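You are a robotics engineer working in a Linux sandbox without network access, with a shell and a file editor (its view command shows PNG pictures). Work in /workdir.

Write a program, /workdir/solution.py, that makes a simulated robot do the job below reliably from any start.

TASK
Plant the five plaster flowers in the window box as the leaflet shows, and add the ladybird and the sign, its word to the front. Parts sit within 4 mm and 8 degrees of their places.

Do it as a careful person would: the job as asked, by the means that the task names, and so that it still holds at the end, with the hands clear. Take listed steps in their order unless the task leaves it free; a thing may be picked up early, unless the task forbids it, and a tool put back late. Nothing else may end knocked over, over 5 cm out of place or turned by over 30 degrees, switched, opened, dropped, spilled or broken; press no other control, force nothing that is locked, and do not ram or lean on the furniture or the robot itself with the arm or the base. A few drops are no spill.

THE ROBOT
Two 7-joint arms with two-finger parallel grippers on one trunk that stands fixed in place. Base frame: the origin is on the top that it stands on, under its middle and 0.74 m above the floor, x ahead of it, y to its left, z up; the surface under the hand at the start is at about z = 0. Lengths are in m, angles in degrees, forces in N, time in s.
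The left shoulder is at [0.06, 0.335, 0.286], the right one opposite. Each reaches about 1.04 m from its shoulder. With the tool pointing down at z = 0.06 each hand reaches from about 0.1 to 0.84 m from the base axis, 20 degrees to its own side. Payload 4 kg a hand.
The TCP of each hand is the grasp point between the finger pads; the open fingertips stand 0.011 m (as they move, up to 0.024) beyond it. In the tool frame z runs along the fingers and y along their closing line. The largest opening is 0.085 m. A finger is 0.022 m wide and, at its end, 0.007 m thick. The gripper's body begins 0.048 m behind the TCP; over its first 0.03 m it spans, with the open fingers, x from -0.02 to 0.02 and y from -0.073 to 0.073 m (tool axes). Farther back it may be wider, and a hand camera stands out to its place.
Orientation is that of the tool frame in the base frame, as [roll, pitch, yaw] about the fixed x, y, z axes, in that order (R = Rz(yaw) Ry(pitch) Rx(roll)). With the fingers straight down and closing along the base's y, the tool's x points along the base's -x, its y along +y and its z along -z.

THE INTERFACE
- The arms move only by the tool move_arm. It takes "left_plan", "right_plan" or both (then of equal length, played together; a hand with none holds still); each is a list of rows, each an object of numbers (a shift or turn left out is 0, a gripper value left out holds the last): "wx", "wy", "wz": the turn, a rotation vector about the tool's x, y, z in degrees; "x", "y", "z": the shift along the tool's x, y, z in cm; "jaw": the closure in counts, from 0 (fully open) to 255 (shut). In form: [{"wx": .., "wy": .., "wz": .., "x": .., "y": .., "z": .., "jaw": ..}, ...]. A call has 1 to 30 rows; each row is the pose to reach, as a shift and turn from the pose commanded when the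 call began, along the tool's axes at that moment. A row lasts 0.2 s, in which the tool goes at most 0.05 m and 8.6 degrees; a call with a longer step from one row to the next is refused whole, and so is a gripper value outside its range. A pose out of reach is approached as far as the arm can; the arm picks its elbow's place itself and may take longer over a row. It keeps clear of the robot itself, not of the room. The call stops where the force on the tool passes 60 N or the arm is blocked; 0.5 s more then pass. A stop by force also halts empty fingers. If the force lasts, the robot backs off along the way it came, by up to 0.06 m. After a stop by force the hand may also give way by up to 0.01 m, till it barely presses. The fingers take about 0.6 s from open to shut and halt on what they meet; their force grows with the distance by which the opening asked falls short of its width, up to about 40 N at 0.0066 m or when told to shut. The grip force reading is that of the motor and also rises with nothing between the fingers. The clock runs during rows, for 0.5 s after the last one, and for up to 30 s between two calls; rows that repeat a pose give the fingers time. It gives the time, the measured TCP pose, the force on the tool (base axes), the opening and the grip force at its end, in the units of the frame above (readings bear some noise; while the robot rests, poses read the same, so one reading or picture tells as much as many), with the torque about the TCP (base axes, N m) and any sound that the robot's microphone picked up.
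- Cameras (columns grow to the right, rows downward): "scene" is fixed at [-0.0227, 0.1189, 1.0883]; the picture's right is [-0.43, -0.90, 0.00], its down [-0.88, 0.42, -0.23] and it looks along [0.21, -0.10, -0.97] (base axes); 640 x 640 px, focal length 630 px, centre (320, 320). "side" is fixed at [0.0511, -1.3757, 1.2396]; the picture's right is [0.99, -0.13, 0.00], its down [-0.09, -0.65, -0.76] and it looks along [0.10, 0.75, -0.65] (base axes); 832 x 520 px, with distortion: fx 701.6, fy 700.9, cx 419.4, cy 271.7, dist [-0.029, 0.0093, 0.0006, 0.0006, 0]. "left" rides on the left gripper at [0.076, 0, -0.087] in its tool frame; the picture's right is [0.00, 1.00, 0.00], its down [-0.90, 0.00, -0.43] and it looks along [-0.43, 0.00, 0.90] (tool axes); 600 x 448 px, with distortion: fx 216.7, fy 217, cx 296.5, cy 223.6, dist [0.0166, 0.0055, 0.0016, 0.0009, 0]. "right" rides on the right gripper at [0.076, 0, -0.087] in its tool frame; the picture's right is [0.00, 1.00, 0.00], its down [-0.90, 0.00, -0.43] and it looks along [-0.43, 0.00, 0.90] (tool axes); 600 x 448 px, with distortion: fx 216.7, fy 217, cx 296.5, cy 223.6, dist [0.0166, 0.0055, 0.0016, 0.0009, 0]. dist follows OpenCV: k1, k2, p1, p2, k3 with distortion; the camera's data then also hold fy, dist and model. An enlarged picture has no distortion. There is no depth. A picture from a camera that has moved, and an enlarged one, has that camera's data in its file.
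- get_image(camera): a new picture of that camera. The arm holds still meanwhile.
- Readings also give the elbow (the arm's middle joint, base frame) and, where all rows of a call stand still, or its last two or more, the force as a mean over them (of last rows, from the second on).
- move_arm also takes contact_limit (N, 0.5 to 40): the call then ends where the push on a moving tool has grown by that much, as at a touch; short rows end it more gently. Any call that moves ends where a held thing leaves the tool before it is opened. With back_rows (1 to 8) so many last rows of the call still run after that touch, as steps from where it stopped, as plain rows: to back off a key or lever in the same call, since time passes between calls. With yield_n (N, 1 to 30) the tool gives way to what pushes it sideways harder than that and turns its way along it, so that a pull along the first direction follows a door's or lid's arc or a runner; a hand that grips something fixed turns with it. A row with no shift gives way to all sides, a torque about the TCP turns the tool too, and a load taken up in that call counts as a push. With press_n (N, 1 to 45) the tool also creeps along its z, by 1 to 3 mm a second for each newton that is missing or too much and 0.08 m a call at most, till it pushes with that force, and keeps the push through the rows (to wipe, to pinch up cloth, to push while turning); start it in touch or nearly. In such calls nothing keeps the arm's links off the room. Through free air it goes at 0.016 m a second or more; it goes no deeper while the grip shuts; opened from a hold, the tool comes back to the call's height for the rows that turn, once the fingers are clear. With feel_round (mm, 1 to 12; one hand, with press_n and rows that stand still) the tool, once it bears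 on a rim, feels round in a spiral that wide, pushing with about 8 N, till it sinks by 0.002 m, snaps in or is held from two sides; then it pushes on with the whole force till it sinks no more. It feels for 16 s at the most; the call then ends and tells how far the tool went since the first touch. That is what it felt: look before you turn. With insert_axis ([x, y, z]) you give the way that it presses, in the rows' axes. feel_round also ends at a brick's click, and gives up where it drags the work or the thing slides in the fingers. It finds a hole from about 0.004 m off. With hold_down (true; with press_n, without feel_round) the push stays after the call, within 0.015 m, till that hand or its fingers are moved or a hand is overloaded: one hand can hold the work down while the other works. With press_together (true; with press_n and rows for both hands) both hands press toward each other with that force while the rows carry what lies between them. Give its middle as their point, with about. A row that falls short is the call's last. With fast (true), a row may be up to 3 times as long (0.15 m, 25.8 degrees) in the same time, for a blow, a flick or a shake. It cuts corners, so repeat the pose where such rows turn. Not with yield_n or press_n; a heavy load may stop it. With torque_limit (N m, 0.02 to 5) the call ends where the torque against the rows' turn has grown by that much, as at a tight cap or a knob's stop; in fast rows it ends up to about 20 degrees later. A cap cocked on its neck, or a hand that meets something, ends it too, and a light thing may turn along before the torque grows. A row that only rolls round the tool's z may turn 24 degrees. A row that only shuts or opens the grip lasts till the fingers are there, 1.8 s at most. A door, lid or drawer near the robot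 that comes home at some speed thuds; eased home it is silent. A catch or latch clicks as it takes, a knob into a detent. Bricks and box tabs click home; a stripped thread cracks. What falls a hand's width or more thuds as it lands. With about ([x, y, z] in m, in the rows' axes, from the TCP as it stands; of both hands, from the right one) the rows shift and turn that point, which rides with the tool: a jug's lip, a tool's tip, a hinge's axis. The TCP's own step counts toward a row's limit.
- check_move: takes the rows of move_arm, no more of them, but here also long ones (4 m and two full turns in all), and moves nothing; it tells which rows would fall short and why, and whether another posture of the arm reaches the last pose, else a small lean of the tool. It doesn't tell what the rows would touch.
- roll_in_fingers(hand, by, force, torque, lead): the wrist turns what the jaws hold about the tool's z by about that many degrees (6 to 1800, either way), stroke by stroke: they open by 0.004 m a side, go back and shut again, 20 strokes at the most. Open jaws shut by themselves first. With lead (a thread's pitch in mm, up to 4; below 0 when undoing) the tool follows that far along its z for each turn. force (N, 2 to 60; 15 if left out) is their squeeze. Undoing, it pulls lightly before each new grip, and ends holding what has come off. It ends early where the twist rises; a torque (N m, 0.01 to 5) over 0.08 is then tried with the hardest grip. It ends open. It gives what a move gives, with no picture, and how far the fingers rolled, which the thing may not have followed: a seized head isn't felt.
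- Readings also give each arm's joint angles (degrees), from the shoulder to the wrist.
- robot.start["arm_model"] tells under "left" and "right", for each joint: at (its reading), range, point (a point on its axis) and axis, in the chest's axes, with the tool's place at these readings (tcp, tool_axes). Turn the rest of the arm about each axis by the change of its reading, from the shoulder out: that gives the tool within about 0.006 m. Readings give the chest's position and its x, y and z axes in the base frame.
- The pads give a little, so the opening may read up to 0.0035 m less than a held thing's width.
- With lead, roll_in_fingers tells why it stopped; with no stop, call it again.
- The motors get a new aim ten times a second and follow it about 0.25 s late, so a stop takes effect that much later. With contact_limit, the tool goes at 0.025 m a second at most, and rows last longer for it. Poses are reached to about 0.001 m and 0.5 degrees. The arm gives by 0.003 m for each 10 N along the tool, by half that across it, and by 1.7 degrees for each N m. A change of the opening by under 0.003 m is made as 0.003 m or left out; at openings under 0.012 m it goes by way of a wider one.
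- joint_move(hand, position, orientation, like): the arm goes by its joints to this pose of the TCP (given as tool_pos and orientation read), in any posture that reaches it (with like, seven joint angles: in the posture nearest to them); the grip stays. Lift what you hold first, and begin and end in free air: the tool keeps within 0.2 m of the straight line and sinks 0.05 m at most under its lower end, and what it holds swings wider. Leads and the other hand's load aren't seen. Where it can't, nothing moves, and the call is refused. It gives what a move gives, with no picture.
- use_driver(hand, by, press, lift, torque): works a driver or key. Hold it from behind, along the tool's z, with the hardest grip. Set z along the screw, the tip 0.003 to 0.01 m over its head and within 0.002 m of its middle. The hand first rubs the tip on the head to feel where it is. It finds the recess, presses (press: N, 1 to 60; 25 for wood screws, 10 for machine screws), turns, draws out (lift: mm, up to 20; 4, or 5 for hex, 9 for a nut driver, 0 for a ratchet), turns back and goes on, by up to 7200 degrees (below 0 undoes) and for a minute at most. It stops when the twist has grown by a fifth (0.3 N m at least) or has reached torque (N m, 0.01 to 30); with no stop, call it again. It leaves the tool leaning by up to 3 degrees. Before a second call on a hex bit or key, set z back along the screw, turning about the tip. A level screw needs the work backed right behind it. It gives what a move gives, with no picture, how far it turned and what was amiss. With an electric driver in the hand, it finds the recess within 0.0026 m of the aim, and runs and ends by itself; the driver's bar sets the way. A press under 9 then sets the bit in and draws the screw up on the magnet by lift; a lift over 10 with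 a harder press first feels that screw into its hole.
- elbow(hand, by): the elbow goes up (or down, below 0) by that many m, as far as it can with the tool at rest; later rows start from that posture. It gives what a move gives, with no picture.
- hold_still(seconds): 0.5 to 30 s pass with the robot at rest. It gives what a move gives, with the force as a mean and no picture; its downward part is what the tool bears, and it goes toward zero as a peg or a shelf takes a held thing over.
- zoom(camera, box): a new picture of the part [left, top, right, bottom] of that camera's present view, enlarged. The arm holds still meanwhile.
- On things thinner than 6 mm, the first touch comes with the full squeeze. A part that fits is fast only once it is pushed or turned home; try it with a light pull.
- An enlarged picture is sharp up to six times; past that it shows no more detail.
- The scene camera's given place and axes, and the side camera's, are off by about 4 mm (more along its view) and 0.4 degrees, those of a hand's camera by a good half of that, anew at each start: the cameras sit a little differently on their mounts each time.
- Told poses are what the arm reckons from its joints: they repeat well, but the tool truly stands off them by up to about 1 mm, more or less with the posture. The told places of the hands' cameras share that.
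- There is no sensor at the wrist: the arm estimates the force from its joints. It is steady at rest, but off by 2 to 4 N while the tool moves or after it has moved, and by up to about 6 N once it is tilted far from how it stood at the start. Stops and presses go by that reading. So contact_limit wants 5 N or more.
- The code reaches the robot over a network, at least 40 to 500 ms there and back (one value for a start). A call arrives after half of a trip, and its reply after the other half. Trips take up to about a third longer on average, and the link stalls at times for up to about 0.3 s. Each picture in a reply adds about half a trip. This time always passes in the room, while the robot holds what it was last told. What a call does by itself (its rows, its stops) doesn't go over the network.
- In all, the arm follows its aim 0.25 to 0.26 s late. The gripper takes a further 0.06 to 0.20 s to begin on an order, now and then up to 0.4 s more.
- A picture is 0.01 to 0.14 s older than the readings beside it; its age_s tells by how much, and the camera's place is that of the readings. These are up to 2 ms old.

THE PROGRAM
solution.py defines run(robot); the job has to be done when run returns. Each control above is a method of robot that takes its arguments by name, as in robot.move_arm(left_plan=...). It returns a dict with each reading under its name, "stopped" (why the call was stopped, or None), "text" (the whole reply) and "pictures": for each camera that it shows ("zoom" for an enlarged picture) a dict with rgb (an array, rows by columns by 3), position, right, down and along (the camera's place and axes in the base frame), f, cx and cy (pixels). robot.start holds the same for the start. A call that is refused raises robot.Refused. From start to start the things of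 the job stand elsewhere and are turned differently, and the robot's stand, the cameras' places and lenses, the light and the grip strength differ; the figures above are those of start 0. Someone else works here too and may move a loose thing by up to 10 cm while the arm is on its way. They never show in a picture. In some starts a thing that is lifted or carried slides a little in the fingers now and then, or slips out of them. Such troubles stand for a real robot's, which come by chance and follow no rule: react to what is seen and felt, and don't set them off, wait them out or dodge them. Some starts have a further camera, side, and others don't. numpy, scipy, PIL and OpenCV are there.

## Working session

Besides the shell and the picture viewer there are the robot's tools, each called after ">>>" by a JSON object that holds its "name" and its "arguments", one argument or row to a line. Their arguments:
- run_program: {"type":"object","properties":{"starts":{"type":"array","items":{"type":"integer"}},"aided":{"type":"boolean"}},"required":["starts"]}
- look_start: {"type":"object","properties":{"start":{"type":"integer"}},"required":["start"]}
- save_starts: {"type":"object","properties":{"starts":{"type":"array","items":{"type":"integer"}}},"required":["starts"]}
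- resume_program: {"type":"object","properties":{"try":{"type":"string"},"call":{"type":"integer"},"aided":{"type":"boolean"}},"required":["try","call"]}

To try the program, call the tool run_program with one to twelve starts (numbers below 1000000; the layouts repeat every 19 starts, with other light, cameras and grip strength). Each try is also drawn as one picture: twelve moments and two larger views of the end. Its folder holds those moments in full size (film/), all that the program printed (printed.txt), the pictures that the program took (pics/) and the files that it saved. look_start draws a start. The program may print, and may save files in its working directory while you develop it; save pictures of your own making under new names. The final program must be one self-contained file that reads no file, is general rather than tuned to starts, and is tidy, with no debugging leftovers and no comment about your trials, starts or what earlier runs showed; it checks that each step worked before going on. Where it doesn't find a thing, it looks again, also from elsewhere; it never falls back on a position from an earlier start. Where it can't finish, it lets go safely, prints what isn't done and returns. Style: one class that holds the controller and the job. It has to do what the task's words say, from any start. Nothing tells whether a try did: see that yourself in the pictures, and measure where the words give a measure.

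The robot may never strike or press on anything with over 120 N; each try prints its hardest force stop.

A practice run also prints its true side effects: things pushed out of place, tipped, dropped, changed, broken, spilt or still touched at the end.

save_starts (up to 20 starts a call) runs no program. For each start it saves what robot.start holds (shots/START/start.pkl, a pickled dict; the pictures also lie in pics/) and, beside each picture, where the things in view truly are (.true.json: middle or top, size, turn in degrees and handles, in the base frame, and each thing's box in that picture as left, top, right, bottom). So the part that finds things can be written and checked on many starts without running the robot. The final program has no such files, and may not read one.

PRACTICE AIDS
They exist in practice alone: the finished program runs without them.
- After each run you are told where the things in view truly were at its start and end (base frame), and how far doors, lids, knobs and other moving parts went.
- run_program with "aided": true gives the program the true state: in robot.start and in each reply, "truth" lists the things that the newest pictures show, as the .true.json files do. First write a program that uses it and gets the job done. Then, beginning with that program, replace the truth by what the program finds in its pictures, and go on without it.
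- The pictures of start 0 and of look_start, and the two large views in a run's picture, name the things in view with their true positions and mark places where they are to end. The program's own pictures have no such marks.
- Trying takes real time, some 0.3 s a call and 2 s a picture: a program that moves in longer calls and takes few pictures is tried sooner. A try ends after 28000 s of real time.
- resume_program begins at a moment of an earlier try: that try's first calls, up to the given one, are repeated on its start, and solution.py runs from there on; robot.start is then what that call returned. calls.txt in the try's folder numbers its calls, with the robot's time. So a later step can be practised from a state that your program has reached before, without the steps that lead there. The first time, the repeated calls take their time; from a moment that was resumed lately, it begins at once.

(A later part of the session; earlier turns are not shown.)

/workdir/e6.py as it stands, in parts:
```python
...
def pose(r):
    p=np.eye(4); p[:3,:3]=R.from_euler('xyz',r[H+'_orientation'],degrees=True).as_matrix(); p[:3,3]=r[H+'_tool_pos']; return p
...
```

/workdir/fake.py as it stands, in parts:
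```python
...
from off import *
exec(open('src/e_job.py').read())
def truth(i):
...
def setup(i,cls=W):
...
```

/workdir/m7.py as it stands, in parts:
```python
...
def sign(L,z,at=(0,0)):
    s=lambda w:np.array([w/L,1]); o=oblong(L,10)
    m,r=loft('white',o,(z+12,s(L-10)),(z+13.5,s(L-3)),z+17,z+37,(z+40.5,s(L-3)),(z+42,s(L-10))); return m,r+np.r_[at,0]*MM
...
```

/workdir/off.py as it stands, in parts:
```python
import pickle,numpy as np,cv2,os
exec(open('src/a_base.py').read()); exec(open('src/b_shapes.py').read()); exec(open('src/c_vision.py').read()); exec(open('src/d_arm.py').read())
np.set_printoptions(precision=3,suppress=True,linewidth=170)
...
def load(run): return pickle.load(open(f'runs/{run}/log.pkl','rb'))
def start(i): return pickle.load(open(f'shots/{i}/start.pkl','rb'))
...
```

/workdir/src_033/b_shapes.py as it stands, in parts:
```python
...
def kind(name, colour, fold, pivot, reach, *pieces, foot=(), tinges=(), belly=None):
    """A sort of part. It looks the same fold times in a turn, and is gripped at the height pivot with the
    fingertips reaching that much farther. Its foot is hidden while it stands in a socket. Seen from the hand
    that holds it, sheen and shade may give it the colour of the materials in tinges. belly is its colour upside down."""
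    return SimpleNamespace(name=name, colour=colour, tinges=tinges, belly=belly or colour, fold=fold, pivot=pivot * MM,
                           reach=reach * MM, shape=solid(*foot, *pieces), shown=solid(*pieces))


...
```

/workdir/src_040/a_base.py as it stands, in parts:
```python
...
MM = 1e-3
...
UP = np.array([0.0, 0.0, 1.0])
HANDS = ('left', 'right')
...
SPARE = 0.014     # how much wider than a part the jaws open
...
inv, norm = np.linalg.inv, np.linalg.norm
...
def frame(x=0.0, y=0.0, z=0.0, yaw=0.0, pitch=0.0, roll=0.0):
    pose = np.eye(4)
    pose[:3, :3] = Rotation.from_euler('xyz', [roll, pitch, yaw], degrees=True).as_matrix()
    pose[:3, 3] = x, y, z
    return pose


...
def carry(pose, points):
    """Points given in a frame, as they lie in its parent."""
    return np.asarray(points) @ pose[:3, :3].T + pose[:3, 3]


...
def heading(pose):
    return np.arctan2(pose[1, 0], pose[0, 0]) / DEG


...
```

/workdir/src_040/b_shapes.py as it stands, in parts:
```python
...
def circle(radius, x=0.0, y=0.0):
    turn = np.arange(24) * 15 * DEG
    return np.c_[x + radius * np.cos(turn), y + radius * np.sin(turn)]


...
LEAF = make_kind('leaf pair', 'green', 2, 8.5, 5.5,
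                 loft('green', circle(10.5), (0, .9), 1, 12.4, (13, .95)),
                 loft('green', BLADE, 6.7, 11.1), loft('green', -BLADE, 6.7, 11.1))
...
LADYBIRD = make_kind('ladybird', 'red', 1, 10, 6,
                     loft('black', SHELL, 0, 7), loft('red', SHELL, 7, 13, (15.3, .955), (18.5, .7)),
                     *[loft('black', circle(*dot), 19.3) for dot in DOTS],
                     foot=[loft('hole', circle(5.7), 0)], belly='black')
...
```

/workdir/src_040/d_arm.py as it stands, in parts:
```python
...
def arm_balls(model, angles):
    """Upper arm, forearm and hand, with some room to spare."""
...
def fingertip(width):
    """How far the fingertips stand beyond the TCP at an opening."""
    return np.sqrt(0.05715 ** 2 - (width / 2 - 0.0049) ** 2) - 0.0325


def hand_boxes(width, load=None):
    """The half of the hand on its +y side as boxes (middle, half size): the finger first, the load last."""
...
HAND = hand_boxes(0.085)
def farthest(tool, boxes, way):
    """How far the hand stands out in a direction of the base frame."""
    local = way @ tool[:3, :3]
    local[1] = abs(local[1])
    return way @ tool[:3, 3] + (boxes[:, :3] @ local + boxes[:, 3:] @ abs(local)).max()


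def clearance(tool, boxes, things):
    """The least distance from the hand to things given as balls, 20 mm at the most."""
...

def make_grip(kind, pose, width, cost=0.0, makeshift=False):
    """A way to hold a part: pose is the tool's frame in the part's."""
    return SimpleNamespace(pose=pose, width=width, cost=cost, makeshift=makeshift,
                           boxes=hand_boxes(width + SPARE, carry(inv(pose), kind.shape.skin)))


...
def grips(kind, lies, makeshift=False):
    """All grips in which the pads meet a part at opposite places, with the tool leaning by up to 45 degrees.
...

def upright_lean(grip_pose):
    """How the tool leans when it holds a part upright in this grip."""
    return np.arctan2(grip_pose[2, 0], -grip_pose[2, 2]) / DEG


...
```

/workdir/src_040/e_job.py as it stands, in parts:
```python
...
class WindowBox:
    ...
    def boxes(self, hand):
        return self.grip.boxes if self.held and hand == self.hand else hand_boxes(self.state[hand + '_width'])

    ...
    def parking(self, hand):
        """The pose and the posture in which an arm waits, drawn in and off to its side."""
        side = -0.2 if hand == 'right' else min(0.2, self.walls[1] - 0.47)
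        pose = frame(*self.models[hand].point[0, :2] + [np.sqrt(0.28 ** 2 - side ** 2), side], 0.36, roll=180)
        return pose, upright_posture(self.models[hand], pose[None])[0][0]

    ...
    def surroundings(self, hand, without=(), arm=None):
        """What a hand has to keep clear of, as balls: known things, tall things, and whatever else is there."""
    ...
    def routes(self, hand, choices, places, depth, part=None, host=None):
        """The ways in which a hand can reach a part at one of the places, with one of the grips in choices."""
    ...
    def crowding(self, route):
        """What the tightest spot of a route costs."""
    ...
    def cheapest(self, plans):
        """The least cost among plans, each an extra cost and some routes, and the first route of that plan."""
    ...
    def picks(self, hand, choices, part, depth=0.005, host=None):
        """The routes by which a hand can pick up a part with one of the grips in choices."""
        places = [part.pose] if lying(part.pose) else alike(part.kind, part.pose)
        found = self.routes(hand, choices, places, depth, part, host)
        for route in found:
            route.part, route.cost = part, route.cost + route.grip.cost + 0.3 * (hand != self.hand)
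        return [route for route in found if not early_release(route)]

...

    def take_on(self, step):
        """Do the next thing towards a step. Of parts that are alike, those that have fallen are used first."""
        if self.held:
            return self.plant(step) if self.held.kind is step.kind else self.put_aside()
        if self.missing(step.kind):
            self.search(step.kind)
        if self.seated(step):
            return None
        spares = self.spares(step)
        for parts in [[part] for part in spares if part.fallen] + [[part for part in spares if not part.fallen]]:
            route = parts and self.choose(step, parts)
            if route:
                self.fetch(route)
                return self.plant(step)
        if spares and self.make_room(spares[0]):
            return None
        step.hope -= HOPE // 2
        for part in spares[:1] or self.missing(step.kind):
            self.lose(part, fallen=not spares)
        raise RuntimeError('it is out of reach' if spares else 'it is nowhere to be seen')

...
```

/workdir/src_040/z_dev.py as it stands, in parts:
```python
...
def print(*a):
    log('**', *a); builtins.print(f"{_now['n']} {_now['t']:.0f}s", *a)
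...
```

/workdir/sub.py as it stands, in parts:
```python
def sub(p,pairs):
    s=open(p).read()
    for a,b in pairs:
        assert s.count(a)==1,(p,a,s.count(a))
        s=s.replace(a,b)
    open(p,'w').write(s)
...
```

```bash
cd /workdir && ls shots | tr '\n' ' '; sed -n 1,40p mc2.py; cat > k2.py <<'E'
from fake import *
f,w=setup(9)
print('walls',w.walls,'park',[ (w.parking(h)[0][:3,3],w.parking(h)[1]) for h in HANDS])
for h in HANDS: print(h,w.models[h].range.tolist(), w.models[h].point.round(3).tolist())
leaf=min([p for p in w.parts if p.kind is LEAF],key=lambda p:norm(p.pose[:2,3]-[.168,.298]))
for xy in ([.168,.298,-103],[.198,.351,-108]):
  leaf.pose=frame(xy[0],xy[1],0,xy[2])
  for hand in HANDS:
    R=w.picks(hand,grips(LEAF,leaf.pose),leaf)
    C=[w.crowding(r) for r in R]
    print(xy,hand,len(R),np.sum(np.isfinite(C)),min([c+r.cost for c,r in zip(C,R)]+[np.inf]))
E
python k2.py
```

```text
0 1 10 11 12 13 14 15 16 17 18 2 3 4 5 6 7 8 9 import sys,pickle
from fake import *
from multiprocessing import Pool
def grips2(kind,lies,offsets,skewed):
    rest = lies if lying(lies) else np.eye(4)
    ground, along = carry(rest, kind.shape.skin)[:, 2].min(), rest[:2, 2 if abs(rest[2, 2]) < 0.95 else 0]
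    may_roll = lying(rest) and np.ptp(kind.shape.skin, axis=0).max() < 0.05
    found = []
    pivots=[kind.pivot, 0.02] if lying(rest) and kind.fold == ROUND else [kind.pivot]
    for pivot, turn, off in product(pivots, np.arange(0, 360 if lying(rest) else 360 / kind.fold, 18 if kind is STAR else 15), offsets):
        spot = carry(rest, [0, 0, pivot])
        level, height = inv(rest) @ frame(*spot, np.arctan2(along[1], along[0]) / DEG + turn) @ frame(off), spot[2] - ground
        x, y, z = carry(inv(level), kind.shape.skin).T
        between = (abs(x) < 0.0115) & (z > -kind.reach)
        if between.sum()<5: continue
        x, y = x[between], y[between]
        width, (first, second) = np.ptp(y), (x[y > y.max() - 0.5 * MM], x[y < y.min() + 0.5 * MM])
        skew = max(first.min(), second.min()) - min(first.max(), second.max())
        if width > 0.068 or (skew > (0.3 if may_roll else 0.03) * width and not skewed) or kind is SIGN and abs(level[1, 1]) > 0.2: continue
        for lean in (0, -15, 15, -30, 30, -45, 45):
            sin, cos = abs(np.sin(lean * DEG)), np.cos(lean * DEG)
            too_low = max(0, kind.reach * cos + 0.011 * sin + min(2.5 * MM, 0.3 * height) - height)
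            aside = min(too_low / (sin + 1e-9), 0.011 * sin)
            reach = kind.reach - (too_low - aside * sin) / cos
            pose = (level @ frame(y=(y.max() + y.min()) / 2, roll=180) @ frame(pitch=lean) @ frame(np.sign(lean) * aside, 0, reach - fingertip(width)))
            found.append(make_grip(kind, pose, width, (lean/30)**2+abs(off)*100+10*max(skew,0)/width))
    return found
def feasible(w,part,G):
    return any(w.crowding(r)<np.inf for hand in HANDS for r in sorted(w.picks(hand,G,part),key=lambda r:r.cost))
def sample_pose(rng,w,part,cat):
    kind=part.kind; R=rests(kind); R=[r for r in R if not(kind.fold==ROUND and not lying(r))]
    ar=w.surroundings('left',(part,)); tree=cKDTree(ar.known[ar.known[:,3]==0][:,:3])
    for _ in range(300):
        r=frame(yaw=rng.uniform(0,360))@R[rng.integers(len(R))]; r=frame(*-carry(r,kind.shape.middle)[:2])@r
        S=carry(r,kind.shape.skin)
        if cat=='soil':
            P=w.planter.pose@frame(rng.uniform(-.13,.13),rng.uniform(-.04,.04),.04)@r
            if (abs(carry(inv(w.planter.pose)@P,kind.shape.skin))[:,:2]>[.16,.06]).any(): continue
            pts=carry(P,kind.shape.skin); pts=pts[pts[:,2]>.045]
            if tree.query(pts)[0].min()<.003: continue
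walls (np.float64(0.6960000000000007), np.float64(0.5840000000000012)) park [(array([0.316, 0.444, 0.36 ]), array([-24.274,  -4.406,   0.   , 100.935,   0.001,  83.469,  24.269])), (array([ 0.256, -0.53 ,  0.36 ]), array([-45.835,  -4.397,   0.   , 100.954,   0.001,  83.457,  45.826]))]
left [[-175.0, 175.0], [-126.0, 126.0], [-175.0, 175.0], [2.0, 145.0], [-175.0, 175.0], [-117.0, 117.0], [-175.0, 175.0]] [[0.06, 0.33, -0.128], [0.062, 0.335, 0.0], [0.16, 0.294, 0.182], [0.257, 0.242, 0.362], [0.428, 0.351, 0.314], [0.514, 0.409, 0.291], [0.514, 0.409, 0.123]]
right [[-175.0, 175.0], [-126.0, 126.0], [-175.0, 175.0], [2.0, 145.0], [-175.0, 175.0], [-117.0, 117.0], [-175.0, 175.0]] [[0.06, -0.33, -0.128], [0.063, -0.334, 0.0], [0.118, -0.298, 0.2], [0.164, -0.252, 0.4], [0.302, -0.105, 0.349], [0.375, -0.032, 0.322], [0.375, -0.032, 0.155]]
[0.168, 0.298, -103] left 5 2 6.264422149425087
[0.168, 0.298, -103] right 30 3 3.0827925752593126
[0.198, 0.351, -108] left 6 0 inf
[0.198, 0.351, -108] right 12 0 inf
```

```bash
cd /workdir && sed -n 270,300p runs/040_start1016/calls.txt | awk '{printf "%s:%s:%s ", $1,$2,$4}'; for n in 312_zoom 313_right 314_zoom 315_right 316_zoom; do cat runs/040_start1016/pics/$n.json | cut -c1-200; echo; done; python - <<'E'
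import cv2,numpy as np
ims=[cv2.imread(f'/workdir/runs/040_start1016/pics/{n}.png') for n in ('312_zoom','313_right','314_zoom','406_scene')]
ims=[cv2.resize(i,(600,448)) if k<3 else cv2.resize(i[100:420,60:490],(600,448)) for k,i in enumerate(ims)]
cv2.imwrite('/workdir/t.png',np.vstack([np.hstack(ims[:2]),np.hstack(ims[2:])]))
E
```

```text
270:616.1:get_image 271:616.7:zoom 272:620.5:move_arm 273:624.8:joint_move 274:629.1:joint_move 275:633.9:joint_move 276:636.2:move_arm 277:636.6:zoom 278:638.3:move_arm 279:642.4:move_arm 280:644.4:move_arm 281:645.7:move_arm 282:647.2:move_arm 283:649.2:move_arm 284:652.1:joint_move 285:653.4:move_arm 286:653.8:zoom 287:657.8:move_arm 288:661.4:move_arm 289:661.8:get_image 290:663.4:move_arm 291:664.9:move_arm 292:666.6:move_arm 293:667.0:zoom 294:669.1:move_arm 295:672.3:joint_move 296:675.7:joint_move 297:678.0:move_arm 298:678.4:zoom 299:680.8:move_arm 300:684.9:move_arm {"position": [0.278, 0.2726, 0.1566], "right": [-0.23, -0.9732, 0.0026], "down": [-0.743, 0.1773, 0.6453], "along": [-0.6285, 0.1465, -0.7639], "f": 930.3, "cx": 293.8, "cy": 298.8, "age_s": 0.114}

{"position": [0.278, 0.2727, 0.1568], "right": [-0.23, -0.9732, 0.0024], "down": [-0.743, 0.1772, 0.6453], "along": [-0.6284, 0.1467, -0.7639], "f": 216.7, "cx": 296.5, "cy": 223.6, "fy": 217.0, "dist

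{"position": [0.278, 0.2727, 0.1567], "right": [-0.2299, -0.9732, 0.0025], "down": [-0.743, 0.1773, 0.6453], "along": [-0.6285, 0.1466, -0.7639], "f": 639.7, "cx": 560.9, "cy": 348.4, "age_s": 0.095}

{"position": [0.278, 0.2727, 0.1567], "right": [-0.23, -0.9732, 0.0024], "down": [-0.743, 0.1773, 0.6453], "along": [-0.6284, 0.1466, -0.764], "f": 216.7, "cx": 296.5, "cy": 223.6, "fy": 217.0, "dist"

{"position": [0.278, 0.2727, 0.1567], "right": [-0.23, -0.9732, 0.0024], "down": [-0.743, 0.1773, 0.6453], "along": [-0.6285, 0.1466, -0.7639], "f": 639.7, "cx": 562.4, "cy": 348.4, "age_s": 0.098}
```

View /workdir/t.png

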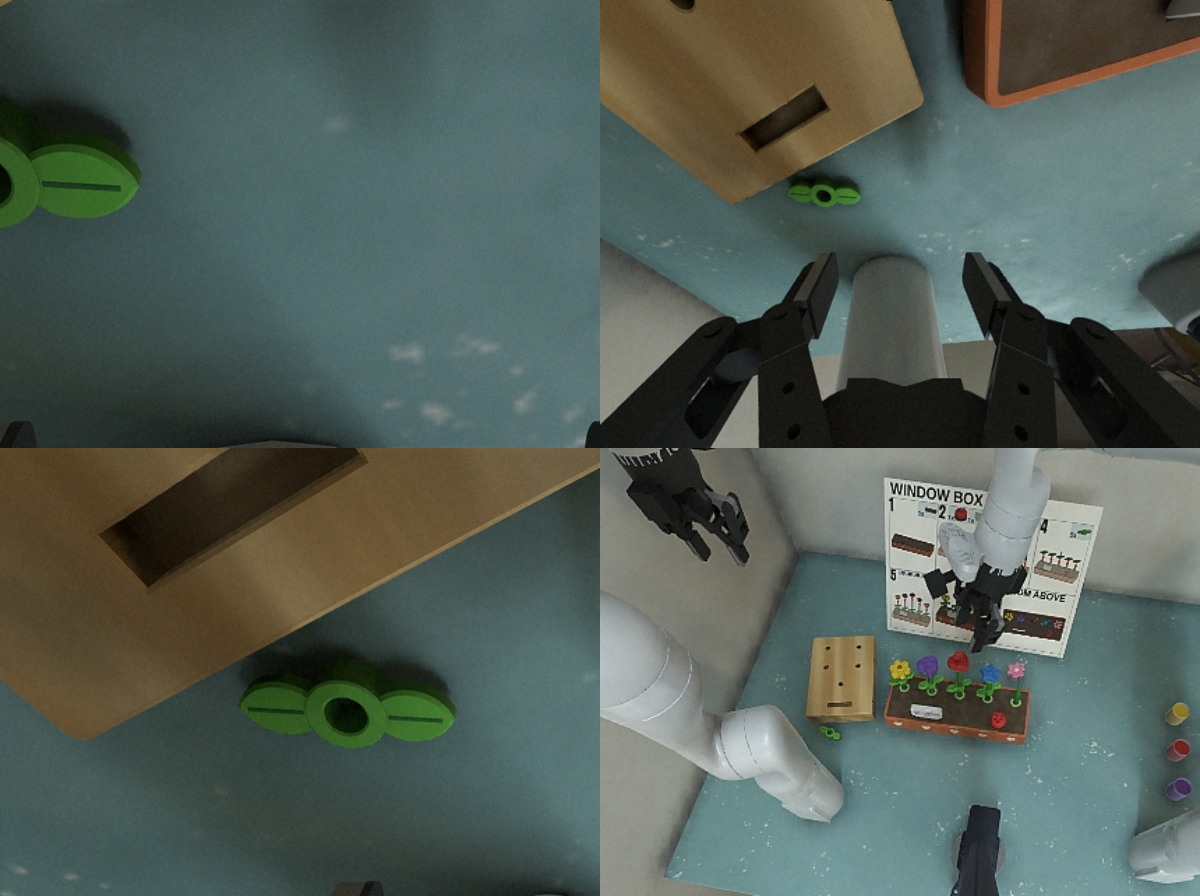

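```bash
cd /workdir && cat > k3.py <<'E'
from fake import *
f,w=setup(9)
leaf=min([p for p in w.parts if p.kind is LEAF],key=lambda p:norm(p.pose[:2,3]-[.168,.298]))
for p in w.parts:
    if p.on is w.rack: p.pose=None; p.on=None
leaf.pose=frame(.198,.351,0,-108)
def terms(hand,tool,boxes,around,posture):
    arm = arm_balls(w.models[hand], posture)[:16]
    n=len(around.known); k=around.known
    sm=k[k[:,3]==0]; bl=k[k[:,3]>0]
    return np.round(1e3*np.array([clearance(tool,boxes,sm),clearance(tool,boxes,bl[-15:]),clearance(tool,boxes,bl[:42]),clearance(tool,boxes,bl[42:-15]),0.01 - farthest(tool, boxes[1:len(HAND)], -UP),(cdist(arm[:, :3], around.tall[:, :3]) - arm[:, 3:] - around.tall[:, 3]).min(),min(wall - 0.005 - max(farthest(tool, boxes, way), (arm[:, :3] @ way + arm[:, 3]).max()) for wall, way in zip(w.walls, np.eye(3))),clearance(tool,boxes,around.others)])).astype(int)
print('things own_base post+obase otherarm table arm-tall wall unknown')
for mk in (False,):
  for hand in HANDS:
    R=w.picks(hand,grips(LEAF,leaf.pose,mk),leaf)
    for r in R:
        (high,near,low)=r.postures; bare=r.grip.boxes[:len(HAND)]
        print(hand,f'yaw {heading(r.low):.0f} z {r.low[:3,2].round(2)} w {r.grip.width*1e3:.0f} c {r.cost:.1f}',terms(hand,r.low,bare,r.around,low),terms(hand,r.near,r.grip.boxes,r.around,near),terms(hand,r.high,r.grip.boxes,r.around,high))
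print([ (round(g.width*1e3), round(g.cost,1)) for g in grips(LEAF,leaf.pose)])
E
python k3.py
```

```text
things own_base post+obase otherarm table arm-tall wall unknown
left yaw 72 z [-0.22 -0.67 -0.71] w 21 c 3.6 [ -6  20  20  20  24 248 -73 -22] [  -2   20   20   20   77  248 -108  -23] [  20   20   20   20  231  248 -108  -17]
left yaw 87 z [-0.04 -0.71 -0.71] w 21 c 4.8 [  -7   20   20   20   24  247 -108  -23] [   4   20   20   20   77  247 -112  -23] [  20   20   20   20  230  247 -112  -11]
left yaw -18 z [-0.48  0.15 -0.87] w 56 c 4.6 [ -5  20  20  20  38 251 162  20] [ 19  20  20  20 100 251 171  20] [ 20  20  20  20 232 251 171  20]
left yaw -18 z [-0.67  0.22 -0.71] w 56 c 5.8 [ -5  20  20  20  21 251 165  20] [  8  20  20  20  73 251 160  20] [ 20  20  20  20 215 251 160  20]
left yaw 57 z [-0.27 -0.42 -0.87] w 21 c 3.8 [ -5  20  20  20  36 249  12  -7] [ 10  20  20  20  98 249 -13 -16] [ 20  20  20  20 238 249 -13  -3]
left yaw 57 z [-0.39 -0.59 -0.71] w 21 c 4.6 [ -6  20  20  20  24 249 -46 -14] [ -2  20  20  20  77 249 -81 -19] [ 20  20  20  20 230 249 -81 -11]
right yaw -108 z [ 0.08  0.25 -0.97] w 21 c 3.9 [ -3  20  -3  11  40   0 194  20] [ 20  20  -5  11 108   5 208  20] [ 20  20  -5 -11 234  10 208  20]
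right yaw 72 z [ 0.08  0.25 -0.97] w 21 c 0.8 [ -3  20  -3  11  40   0 154  18] [ 20  20  -5  11 108   5 169  20] [ 20  20  -5 -11 234  10 169  20]
right yaw -108 z [ 0.15  0.48 -0.87] w 21 c 1.9 [ -1  20  -5  19  36  29 204  20] [ 20  20  -5  17  98  50 225  20] [ 20  20  -5 -12 239  52 225  20]
right yaw 72 z [ 0.15  0.48 -0.87] w 21 c 1.8 [ -1  20  -5  19  36  29 184  20] [ 20  20  -5  14  98  50 213  20] [ 20  20  -5 -12 239  52 213  20]
right yaw -93 z [ 0.01  0.26 -0.97] w 21 c 3.7 [ -4  20   7  20  40  20 197  20] [ 20  20   7  20 108  29 212  20] [ 20  20   7  -1 234  34 212  20]
right yaw 87 z [ 0.01  0.26 -0.97] w 21 c 1.8 [ -4  20   7  20  40  20 156  10] [ 20  20   7  20 108  29 172  20] [ 20  20   7  -1 234  34 172  20]
right yaw -93 z [ 0.03  0.5  -0.87] w 21 c 3.0 [ -6  20   7  20  36  61 211  20] [ 20  20   7  20  98  84 228  20] [ 20  20   7   2 238  88 228  20]
right yaw 87 z [ 0.03  0.5  -0.87] w 21 c 2.8 [ -6  20   7  20  36  61 188  20] [ 20  20   7  20  98  84 218  20] [ 20  20   7   2 238  88 218  20]
right yaw -123 z [ 0.14  0.22 -0.97] w 21 c 1.7 [ -1  20  -3  -8  40 -21 183  20] [ 20  20 -13  -8 108 -21 196  20] [ 20  20 -13 -19 234 -16 196  20]
right yaw 57 z [ 0.14  0.22 -0.97] w 21 c 1.8 [ -1  20  -3  -8  40 -22 158  20] [ 20  20 -13  -8 108 -21 171  20] [ 20  20 -13 -19 234 -16 171  20]
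right yaw -123 z [ 0.27  0.42 -0.87] w 21 c 2.7 [ -1  20 -18  -8  36  -5 195  20] [ 20  20 -26  -8  98  13 220  20] [ 20  20 -26 -31 238  13 220  20]
right yaw 57 z [ 0.27  0.42 -0.87] w 21 c 2.8 [ -1  20 -18  -8  36  -5 184  20] [ 20  20 -26  -8  98  13 209  20] [ 20  20 -26 -31 238  13 209  20]
[(21, np.float64(0.2)), (21, np.float64(0.7)), (21, np.float64(0.7)), (21, np.float64(1.7)), (21, np.float64(1.7)), (21, np.float64(3.2)), (21, np.float64(3.2)), (21, np.float64(1.2)), (21, np.float64(1.7)), (21, np.float64(1.7)), (21, np.float64(2.7)), (21, np.float64(2.7)), (21, np.float64(4.2)), (21, np.float64(4.2)), (56, np.float64(2.3)), (56, np.float64(2.8)), (56, np.float64(2.8)), (56, np.float64(3.8)), (56, np.float64(3.8)), (56, np.float64(5.3)), (56, np.float64(5.3)), (21, np.float64(1.2)), (21, np.float64(1.7)), (21, np.float64(1.7)), (21, np.float64(2.7)), (21, np.float64(2.7)), (21, np.float64(4.2)), (21, np.float64(4.2))]
```

```bash
cd /workdir && sed -n 40,80p mc2.py; cat > mc4.py <<'E'
import sys,pickle
from fake import *
import fake
from multiprocessing import Pool
def feasible(w,part,G):
    return any(w.crowding(r)<np.inf for hand in HANDS for r in sorted(w.picks(hand,G,part),key=lambda r:r.cost))
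def stage(w,kind):
    upto=0 if kind is LADYBIRD else 7 if kind is LEAF else 12
    for s in w.steps[:upto]:
        p=[p for p in w.parts if p.kind is s.kind and p.on is not w.planter][0]
        p.pose,p.on=w.planter.pose@s.place,w.planter; s.part=p
def world(i,k):
    f,w=setup(i); part=w.parts[k]; stage(w,part.kind); return w,part
def job(i):
    rng=np.random.default_rng(i); out=[]
    for k in range(6,17):
        w,part=world(i,k)
        if part.pose is None: continue
        ar=w.surroundings('left',(part,)); K=ar.known[ar.known[:,3]==0]; tree=cKDTree(K[K[:,2]<.036][:,:2])
        O=cKDTree(w.others[w.others[:,2]<.01][:,:2]); p0=part.pose; n=0
        for _ in range(200):
            a,d=rng.uniform(0,2*np.pi),rng.uniform(.03,.10)
            P=frame(d*np.cos(a),d*np.sin(a))@p0@frame(yaw=rng.uniform(-20,20)); S=carry(P,part.kind.shape.skin)
            g=min(tree.query(S[:,:2])[0].min(),O.query(S[:,:2])[0].min()+.008,*[norm(S[:,:2]-m.point[0,:2],axis=1).min()-.05 for m in w.models.values()])
            if g<.005 or P[0,3]<-.03 or any((abs(carry(inv(t.pose),P[:3,3]))[:2]<t.shape.skin.max(0)[:2]).all() for t in (w.planter,w.rack)) or norm(P[:2,3])<.06: continue
            part.pose=P; n+=1
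            ok=1 if feasible(w,part,grips(part.kind,P)) else 2 if feasible(w,part,grips(part.kind,P,True)) else 0
            out.append((i,k,P,g,ok))
            if n==int(sys.argv[1]): break
    return out
if __name__=='__main__':
    with Pool(2) as P: R=sum(P.map(job,range(19),1),[])
    pickle.dump(R,open('mc4.pkl','wb'))
    for lo in (.005,.012,.02):
        ok=np.array([r[4] for r in R if r[3]>lo]); print(lo,len(ok),'proper',(ok==1).mean(),'makeshift',(ok==2).mean(),'none',(ok==0).mean())
    for r in R:
        if not r[4]: print(r[0],r[1],r[2][:2,3],f'gap {r[3]*1e3:.0f}')
E
time python mc4.py 6
```

```text
            if tree.query(pts)[0].min()<.003: continue
            return P
        thing=w.planter if cat=='wall' else w.rack; half=thing.shape.skin.max(0)
        ax=int(rng.random()<half[0]/(half[0]+half[1])); sg=rng.choice([-1,1]); p=np.zeros(3)
        p[1-ax]=rng.uniform(-1,1)*half[1-ax]; p[ax]=sg*(half[ax]+(-sg*S[:,ax]).max()+.0005)
        P=thing.pose@frame(*p)@r; pts=carry(P,kind.shape.skin)
        oth=w.rack if cat=='wall' else w.planter
        if (abs(carry(inv(oth.pose),pts))<oth.shape.skin.max(0)).all(1).any(): continue
        loose=[carry(q.pose,q.kind.shape.skin) for q in w.parts if q is not part and q.on is None and q.pose is not None]
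        if loose and cKDTree(np.vstack(loose)).query(pts)[0].min()<.004: continue
        if cKDTree(w.others).query(pts)[0].min()<.004: continue
        return P
def job(i):
    rng=np.random.default_rng(i); f,w=setup(i); out=[]
    for sn,step in enumerate(w.steps):
        part=[p for p in w.parts if p.kind is step.kind and p.on is not w.planter][0]
        if step.kind is not SIGN and (sn==0 or rng.random()<.5):
            for cat in ('wall','soil'):
                P=sample_pose(rng,w,part,cat)
                if P is None: continue
                part.pose,part.on=P,None; res=[]
                for offs,sk in (((0,),False),((-.007,.007),False),((0,),True),((-.007,.007),True)):
                    res.append(bool(res and res[0]) or (len(res)==3 and any(res)) or feasible(w,part,grips2(step.kind,P,offs,sk)))
                out.append((i,sn,step.kind.name,cat,P,res,carry(inv(w.planter.pose)@P,step.kind.shape.middle)))
        part.pose=w.goal(step); part.on=w.planter; step.part=part
    return out
if __name__=='__main__':
    with Pool(2) as p: R=sum(p.map(job,range(19),1),[])
    pickle.dump(R,open('mc2.pkl','wb'))
    grp=lambda n:'stem' if 'stem' in n else n if n in('ladybird','leaf pair') else 'head'
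    for g in ('ladybird','stem','leaf pair','head'):
        for cat in ('wall','soil'):
            c=np.array([r[5] for r in R if grp(r[2])==g and r[3]==cat]); print(g,cat,len(c),'base/offset/skew/both',c.sum(0))
0.005 1254 proper 0.9665071770334929 makeshift 0.023923444976076555 none 0.009569377990430622
0.012 1102 proper 0.985480943738657 makeshift 0.011796733212341199 none 0.0027223230490018148
0.02 960 proper 0.9989583333333333 makeshift 0.0 none 0.0010416666666666667
0 7 [ 0.554 -0.205] gap 8
0 8 [ 0.619 -0.278] gap 8
4 12 [0.026 0.255] gap 20
4 13 [0.548 0.098] gap 9
5 8 [0.466 0.002] gap 8
7 7 [-0.001 -0.275] gap 14
7 13 [0.043 0.262] gap 10
9 11 [ 0.499 -0.022] gap 8
9 13 [0.51  0.134] gap 10
13 14 [ 0.574 -0.007] gap 10
13 14 [0.559 0.045] gap 10
14 12 [0.097 0.407] gap 25
real	4m33.677s
user	8m13.585s
sys	0m6.471s
```

```bash
cd /workdir && grep -n "SPARE" src/*.py | cut -c1-170 && python - <<'E'
from sub import *
sub('src/d_arm.py',[
('''def make_grip(kind, pose, width, cost=0.0, makeshift=False):
    """A way to hold a part: pose is the tool's frame in the part's."""
    return SimpleNamespace(pose=pose, width=width, cost=cost, makeshift=makeshift,
                           boxes=hand_boxes(width + SPARE, carry(inv(pose), kind.shape.skin)))
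''','''def make_grip(kind, pose, width, cost=0.0, makeshift=False):
    """A way to hold a part: pose is the tool's frame in the part's. With a width of 0 the jaws stay shut."""
    return SimpleNamespace(pose=pose, width=width, cost=cost, makeshift=makeshift,
                           boxes=hand_boxes(width and width + SPARE, carry(inv(pose), kind.shape.skin)))
'''),
('''def upright_lean(grip_pose):''','''def touches(kind, lies):
    """All ways to set the shut fingertips on the top of a part, as grips."""
    x, y, z = carry(lies, kind.shape.skin).T
    highest = z > z.max() - 2 * MM
    top = inv(lies) @ frame(x[highest].mean(), y[highest].mean(), z.max())
    return [make_grip(kind, top @ frame(yaw=yaw, roll=180) @ frame(pitch=lean)
                      @ frame(np.sign(lean) * 0.011, 0, -fingertip(0)), 0, abs(lean) / 15)
            for yaw in range(0, 360, 20) for lean in range(-45, 46, 15)]


def upright_lean(grip_pose):'''),
])
sub('src/e_job.py',[
('''    def take_on(self, step):''','''    def drag_ends(self, part):
        """The poses to which a part can be drawn over the table in a straight line, those with most room first."""
        around, skin = self.surroundings(self.hand, [part]), carry(part.pose, part.kind.shape.skin)[::8, :2]
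        things = np.vstack([around.known, around.others])
        things = things[(things[:, 2] < 0.1) & (norm(things[:, :2] - skin.mean(0), axis=1) < 0.25)]
        ends = []
        for way in circle(1):
            shifts = np.arange(8)[:, None] * 0.01 * way
            rooms = [(cdist(skin + shift, things[:, :2]) - things[:, 3]).min(initial=0.05) for shift in shifts]
            for k in (4, 7):
                liking = rooms[k] - 0.1 * norm(skin.mean(0) + shifts[k] - [0.3, 0])
                if min(rooms[:k + 1]) > min(rooms[0], 0.008) - 2 * MM:
                    ends.append((liking, frame(*shifts[k]) @ part.pose))
        return [pose for _, pose in sorted(ends, key=lambda end: -end[0])]

    def plan_drag(self, part):
        """The route to the top of a part, and the pose to which to draw it; None and None if there is no such way."""
        choices = touches(part.kind, part.pose)
        starts = [start for hand in HANDS for start in self.routes(hand, choices, [part.pose], 0.005, part)
                  if self.crowding(start) < np.inf]
        for place in self.drag_ends(part):
            plans = [(start.grip.cost, [start, end]) for start in starts
                     for end in self.routes(start.hand, [start.grip], [place], 0.005, part)]
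            route = self.cheapest(plans)[1]
            if route:
                return route, place
        return None, None

    def take_on(self, step):'''),
])
E
cat > mc5.py <<'E'
import sys,pickle
from mc4 import *
def cases():
    C=[('mv',r[0],r[1],r[2]) for r in pickle.load(open('mc4.pkl','rb')) if r[4]==0]
    f,w=setup(9); k=min(range(12,17),key=lambda k:norm(w.parts[k].pose[:2,3]-[.168,.298]))
    return C+[('1016',9,k,frame(.198,.351,0,-108))]
def job(c):
    tag,i,k,P=c; w,part=world(i,k); part.pose=P; out=f'{tag} {i} {part.kind.name} {P[:2,3]}'
    for n in range(3):
        t=time.process_time(); r,place=w.plan_drag(part); t=time.process_time()-t
        if not r: return out+f' NO DRAG {t:.0f}s ends {len(w.drag_ends(part))}'
        out+=f' | {r.hand[0]} lean {np.degrees(np.arccos(-r.low[2,2])):.0f} tight {r.crowding:.1f} by {(place-part.pose)[:2,3]} {t:.0f}s'
        part.pose=place
        if feasible(w,part,grips(part.kind,place)): return out+' OK'
    return out+' STILL'
if __name__=='__main__':
    with Pool(2) as P:
        for o in P.imap(job,cases()): print(o)
E
time python mc5.py
```

```text
src/a_base.py:23:SPARE = 0.014     # how much wider than a part the jaws open
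src/d_arm.py:132:                           boxes=hand_boxes(width + SPARE, carry(inv(pose), kind.shape.skin)))
src/e_job.py:68:            self.jaws(self.hand, self.grip.width + SPARE)
src/e_job.py:616:        self.jaws(hand, route.grip.width + SPARE)
src/e_job.py:624:            self.jaws(hand, route.grip.width + SPARE)
src/e_job.py:673:        self.jaws(route.hand, self.grip.width + SPARE)
mv 0 yellow daisy [ 0.554 -0.205] NO DRAG 1s ends 48
mv 0 purple bud [ 0.619 -0.278] | r lean 45 tight 7.4 by [ 0.   -0.07] 1s OK
mv 4 leaf pair [0.026 0.255] | l lean 45 tight 1.2 by [ 0.035 -0.061] 1s OK
mv 4 leaf pair [0.548 0.098] | r lean 30 tight 7.5 by [-0.035  0.02 ] 2s OK
mv 5 purple bud [0.466 0.002] NO DRAG 1s ends 48
mv 7 yellow daisy [-0.001 -0.275] NO DRAG 1s ends 24
mv 7 leaf pair [0.043 0.262] NO DRAG 1s ends 26
mv 9 pink daisy [ 0.499 -0.022] NO DRAG 1s ends 48
mv 9 leaf pair [0.51  0.134] NO DRAG 1s ends 22
mv 13 leaf pair [ 0.574 -0.007] NO DRAG 1s ends 20
mv 13 leaf pair [0.559 0.045] NO DRAG 1s ends 48
mv 14 leaf pair [0.097 0.407] NO DRAG 0s ends 30
1016 9 leaf pair [0.198 0.351] | r lean 30 tight 2.0 by [-0.018 -0.068] 1s OK
real	0m20.763s
user	0m34.300s
sys	0m0.860s
```

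```bash
cd /workdir && cat > mc6.py <<'E'
import sys,pickle,collections
from mc4 import *
def world2(i,sn):
    f,w=setup(i)
    for s in w.steps[:sn]:
        p=[p for p in w.parts if p.kind is s.kind and p.on is not w.planter][0]
        p.pose,p.on=w.planter.pose@s.place,w.planter; s.part=p
    return w,[p for p in w.parts if p.kind is w.steps[sn].kind and p.on is not w.planter][0]
def job(c):
    i,sn,name,cat,P,res,rel=c; w,part=world2(i,sn); part.pose,part.on,part.fallen=P,None,True
    out=f'{i} {name} {cat} rel {rel[:2]} up {P[2,2]:.1f}'
    if feasible(w,part,grips(part.kind,P)): return 'proper',name,cat,out
    mk=feasible(w,part,grips(part.kind,P,True)); tag='mk' if mk else 'none'
    if cat=='soil': return tag,name,cat,out
    for n in range(2):
        r,place=w.plan_drag(part)
        if not r: return tag+' nodrag',name,cat,out+f' ends {len(w.drag_ends(part))}'
        out+=f' | {r.hand[0]} lean {np.degrees(np.arccos(-r.low[2,2])):.0f} tight {r.crowding:.1f} by {(place-part.pose)[:2,3]}'
        part.pose=place
        if feasible(w,part,grips(part.kind,place)): return tag+f' drag{n+1}',name,cat,out
    return tag+' still',name,cat,out
if __name__=='__main__':
    R=pickle.load(open('mc2.pkl','rb')); print(collections.Counter(r[3] for r in R))
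    C=[r for r in R if not r[5][0] and r[3]!='soil']; print(len(C))
    with Pool(2) as P: O=P.map(job,C,1)
    for k,v in sorted(collections.Counter((o[0],'stem' if 'stem' in o[1] else 'x') for o in O).items()): print(k,v)
    for o in O:
        if o[0].startswith('none'): print(o[0],o[3])
E
time python mc6.py
```

```text
Traceback (most recent call last):
  File "/workdir/mc6.py", line 23, in <module>
    R=pickle.load(open('mc2.pkl','rb')); print(collections.Counter(r[3] for r in R))
                  ~~~~^^^^^^^^^^^^^^^^
FileNotFoundError: [Errno 2] No such file or directory: 'mc2.pkl'

real	0m1.551s
user	0m1.173s
sys	0m0.136s
```

```bash
cd /workdir && python - <<'E'
import pickle,collections
for f in ('mc2_0','mc2_1','mc3_0','mc3_1'):
    R=pickle.load(open(f+'.pkl','rb')); print(f,len(R),[x if not hasattr(x,'shape') else x.shape for x in R[0]], collections.Counter(r[3] for r in R))
E
sed -i "s/R=pickle.load(open('mc2.pkl','rb'))/R=pickle.load(open('mc2_0.pkl','rb'))+pickle.load(open('mc2_1.pkl','rb'))/" mc6.py; time python mc6.py
```

```text
mc2_0 82 [0, 0, 'ladybird', 'wall', (4, 4), [True, True, True, True], (3,)] Counter({'wall': 41, 'soil': 41})
mc2_1 128 [1, 0, 'ladybird', 'wall', (4, 4), [True, True, True, True], (3,)] Counter({'wall': 64, 'soil': 64})
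mc3_0 41 ['short stem', 'soil', True, (), 0.9730713367462158, (), ()] Counter({inf: 27, np.float64(3.672706627968563): 1, np.float64(4.725268617555577): 1, np.float64(5.4357709734730815): 1, np.float64(7.126238337963407): 1, np.float64(5.443904598213665): 1, np.float64(10.844334403890425): 1, np.float64(6.4164691860829715): 1, np.float64(4.612775166525965): 1, np.float64(13.771533564144995): 1, np.float64(6.122460665861498): 1, np.float64(4.750004280849412): 1, np.float64(8.942724763984016): 1, np.float64(10.116901845475196): 1, np.float64(5.060265723573565): 1})
mc3_1 59 ['medium stem', 'wall', False, inf, 0.4931159019470215, None, None] Counter({inf: 24, np.float64(5.174004838303034): 1, np.float64(3.353128213852481): 1, np.float64(9.431268544398705): 1, np.float64(4.480168494662058): 1, np.float64(4.878331124553807): 1, np.float64(4.185653163451301): 1, np.float64(8.84397134469534): 1, np.float64(10.796858624217007): 1, np.float64(9.856810117648461): 1, np.float64(3.5808383070152954): 1, np.float64(4.58853167225706): 1, np.float64(5.82979521575907): 1, np.float64(9.009013672279602): 1, np.float64(3.6746637475245194): 1, np.float64(8.665826192632478): 1, np.float64(9.00763009068256): 1, np.float64(6.756298216757037): 1, np.float64(5.878681988104515): 1, np.float64(6.515450749495313): 1, np.float64(6.173204757846247): 1, np.float64(4.1691811029868315): 1, np.float64(5.517560111616051): 1, np.float64(11.860296197765342): 1, np.float64(4.126769785375104): 1, np.float64(5.948670269923813): 1, np.float64(10.623135947459547): 1, np.float64(8.172497451154502): 1, np.float64(6.845791631892401): 1, np.float64(4.427974773732768): 1, np.float64(4.140868097887491): 1, np.float64(4.127419809508688): 1, np.float64(6.11678711169355): 1, np.float64(7.488073494818628): 1, np.float64(12.254371012663198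): 1, np.float64(7.36658343345643): 1})
Counter({'wall': 105, 'soil': 105})
49
('mk drag1', 'stem') 4
('mk drag1', 'x') 14
('mk nodrag', 'x') 9
('none drag1', 'stem') 5
('none drag1', 'x') 2
('none drag2', 'stem') 1
('none nodrag', 'stem') 7
('none nodrag', 'x') 7
none nodrag 0 leaf pair wall rel [-0.124  0.075] up -1.0 ends 15
none nodrag 0 pink daisy wall rel [-0.163 -0.026] up 0.0 ends 48
none drag1 0 blue star wall rel [-0.13   0.076] up 0.7 | l lean 30 tight 2.7 by [ 0.061 -0.035]
none drag1 4 red rose wall rel [-0.062  0.074] up 0.4 | r lean 15 tight 3.0 by [ 0.028 -0.028]
none drag1 6 medium stem wall rel [-0.181  0.004] up -0.0 | l lean 15 tight 3.1 by [ 0.068 -0.018]
none nodrag 6 leaf pair wall rel [-0.056 -0.067] up -1.0 ends 48
none drag1 8 long stem wall rel [-0.073 -0.126] up -0.0 | r lean 15 tight 3.0 by [-0.018  0.068]
none nodrag 8 medium stem wall rel [ 0.044 -0.064] up -0.0 ends 48
none nodrag 8 leaf pair wall rel [-0.164 -0.035] up 0.0 ends 6
none nodrag 8 blue star wall rel [ 0.088 -0.068] up 0.0 ends 48
none nodrag 1 medium stem wall rel [-0.051 -0.064] up -0.0 ends 48
none nodrag 1 medium stem wall rel [ 0.125 -0.07 ] up -0.0 ends 7
none drag2 1 short stem wall rel [ 0.106 -0.074] up 0.1 | l lean 15 tight 3.2 by [-0.018  0.068] | l lean 0 tight 0.4 by [-0.018  0.068]
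none nodrag 3 medium stem wall rel [ 0.158 -0.021] up -0.0 ends 48
none nodrag 3 short stem wall rel [-0.122 -0.072] up 0.1 ends 5
none drag1 5 short stem wall rel [0.132 0.07 ] up 0.1 | r lean 0 tight 2.8 by [ 0.018 -0.068]
none nodrag 5 leaf pair wall rel [-0.175 -0.005] up 1.0 ends 4
none nodrag 7 medium stem wall rel [-0.092  0.064] up -0.0 ends 48
none drag1 9 medium stem wall rel [0.16  0.046] up -0.0 | r lean 45 tight 2.2 by [ 0.02  -0.035]
none nodrag 9 medium stem wall rel [-0.112 -0.079] up -0.0 ends 12
none drag1 11 short stem wall rel [-0.14  -0.094] up 0.1 | r lean 15 tight 2.4 by [-0.068  0.018]
none nodrag 11 purple bud wall rel [-0.172 -0.039] up 0.7 ends 32
real	2m47.363s
user	5m12.043s
sys	0m1.982s
```

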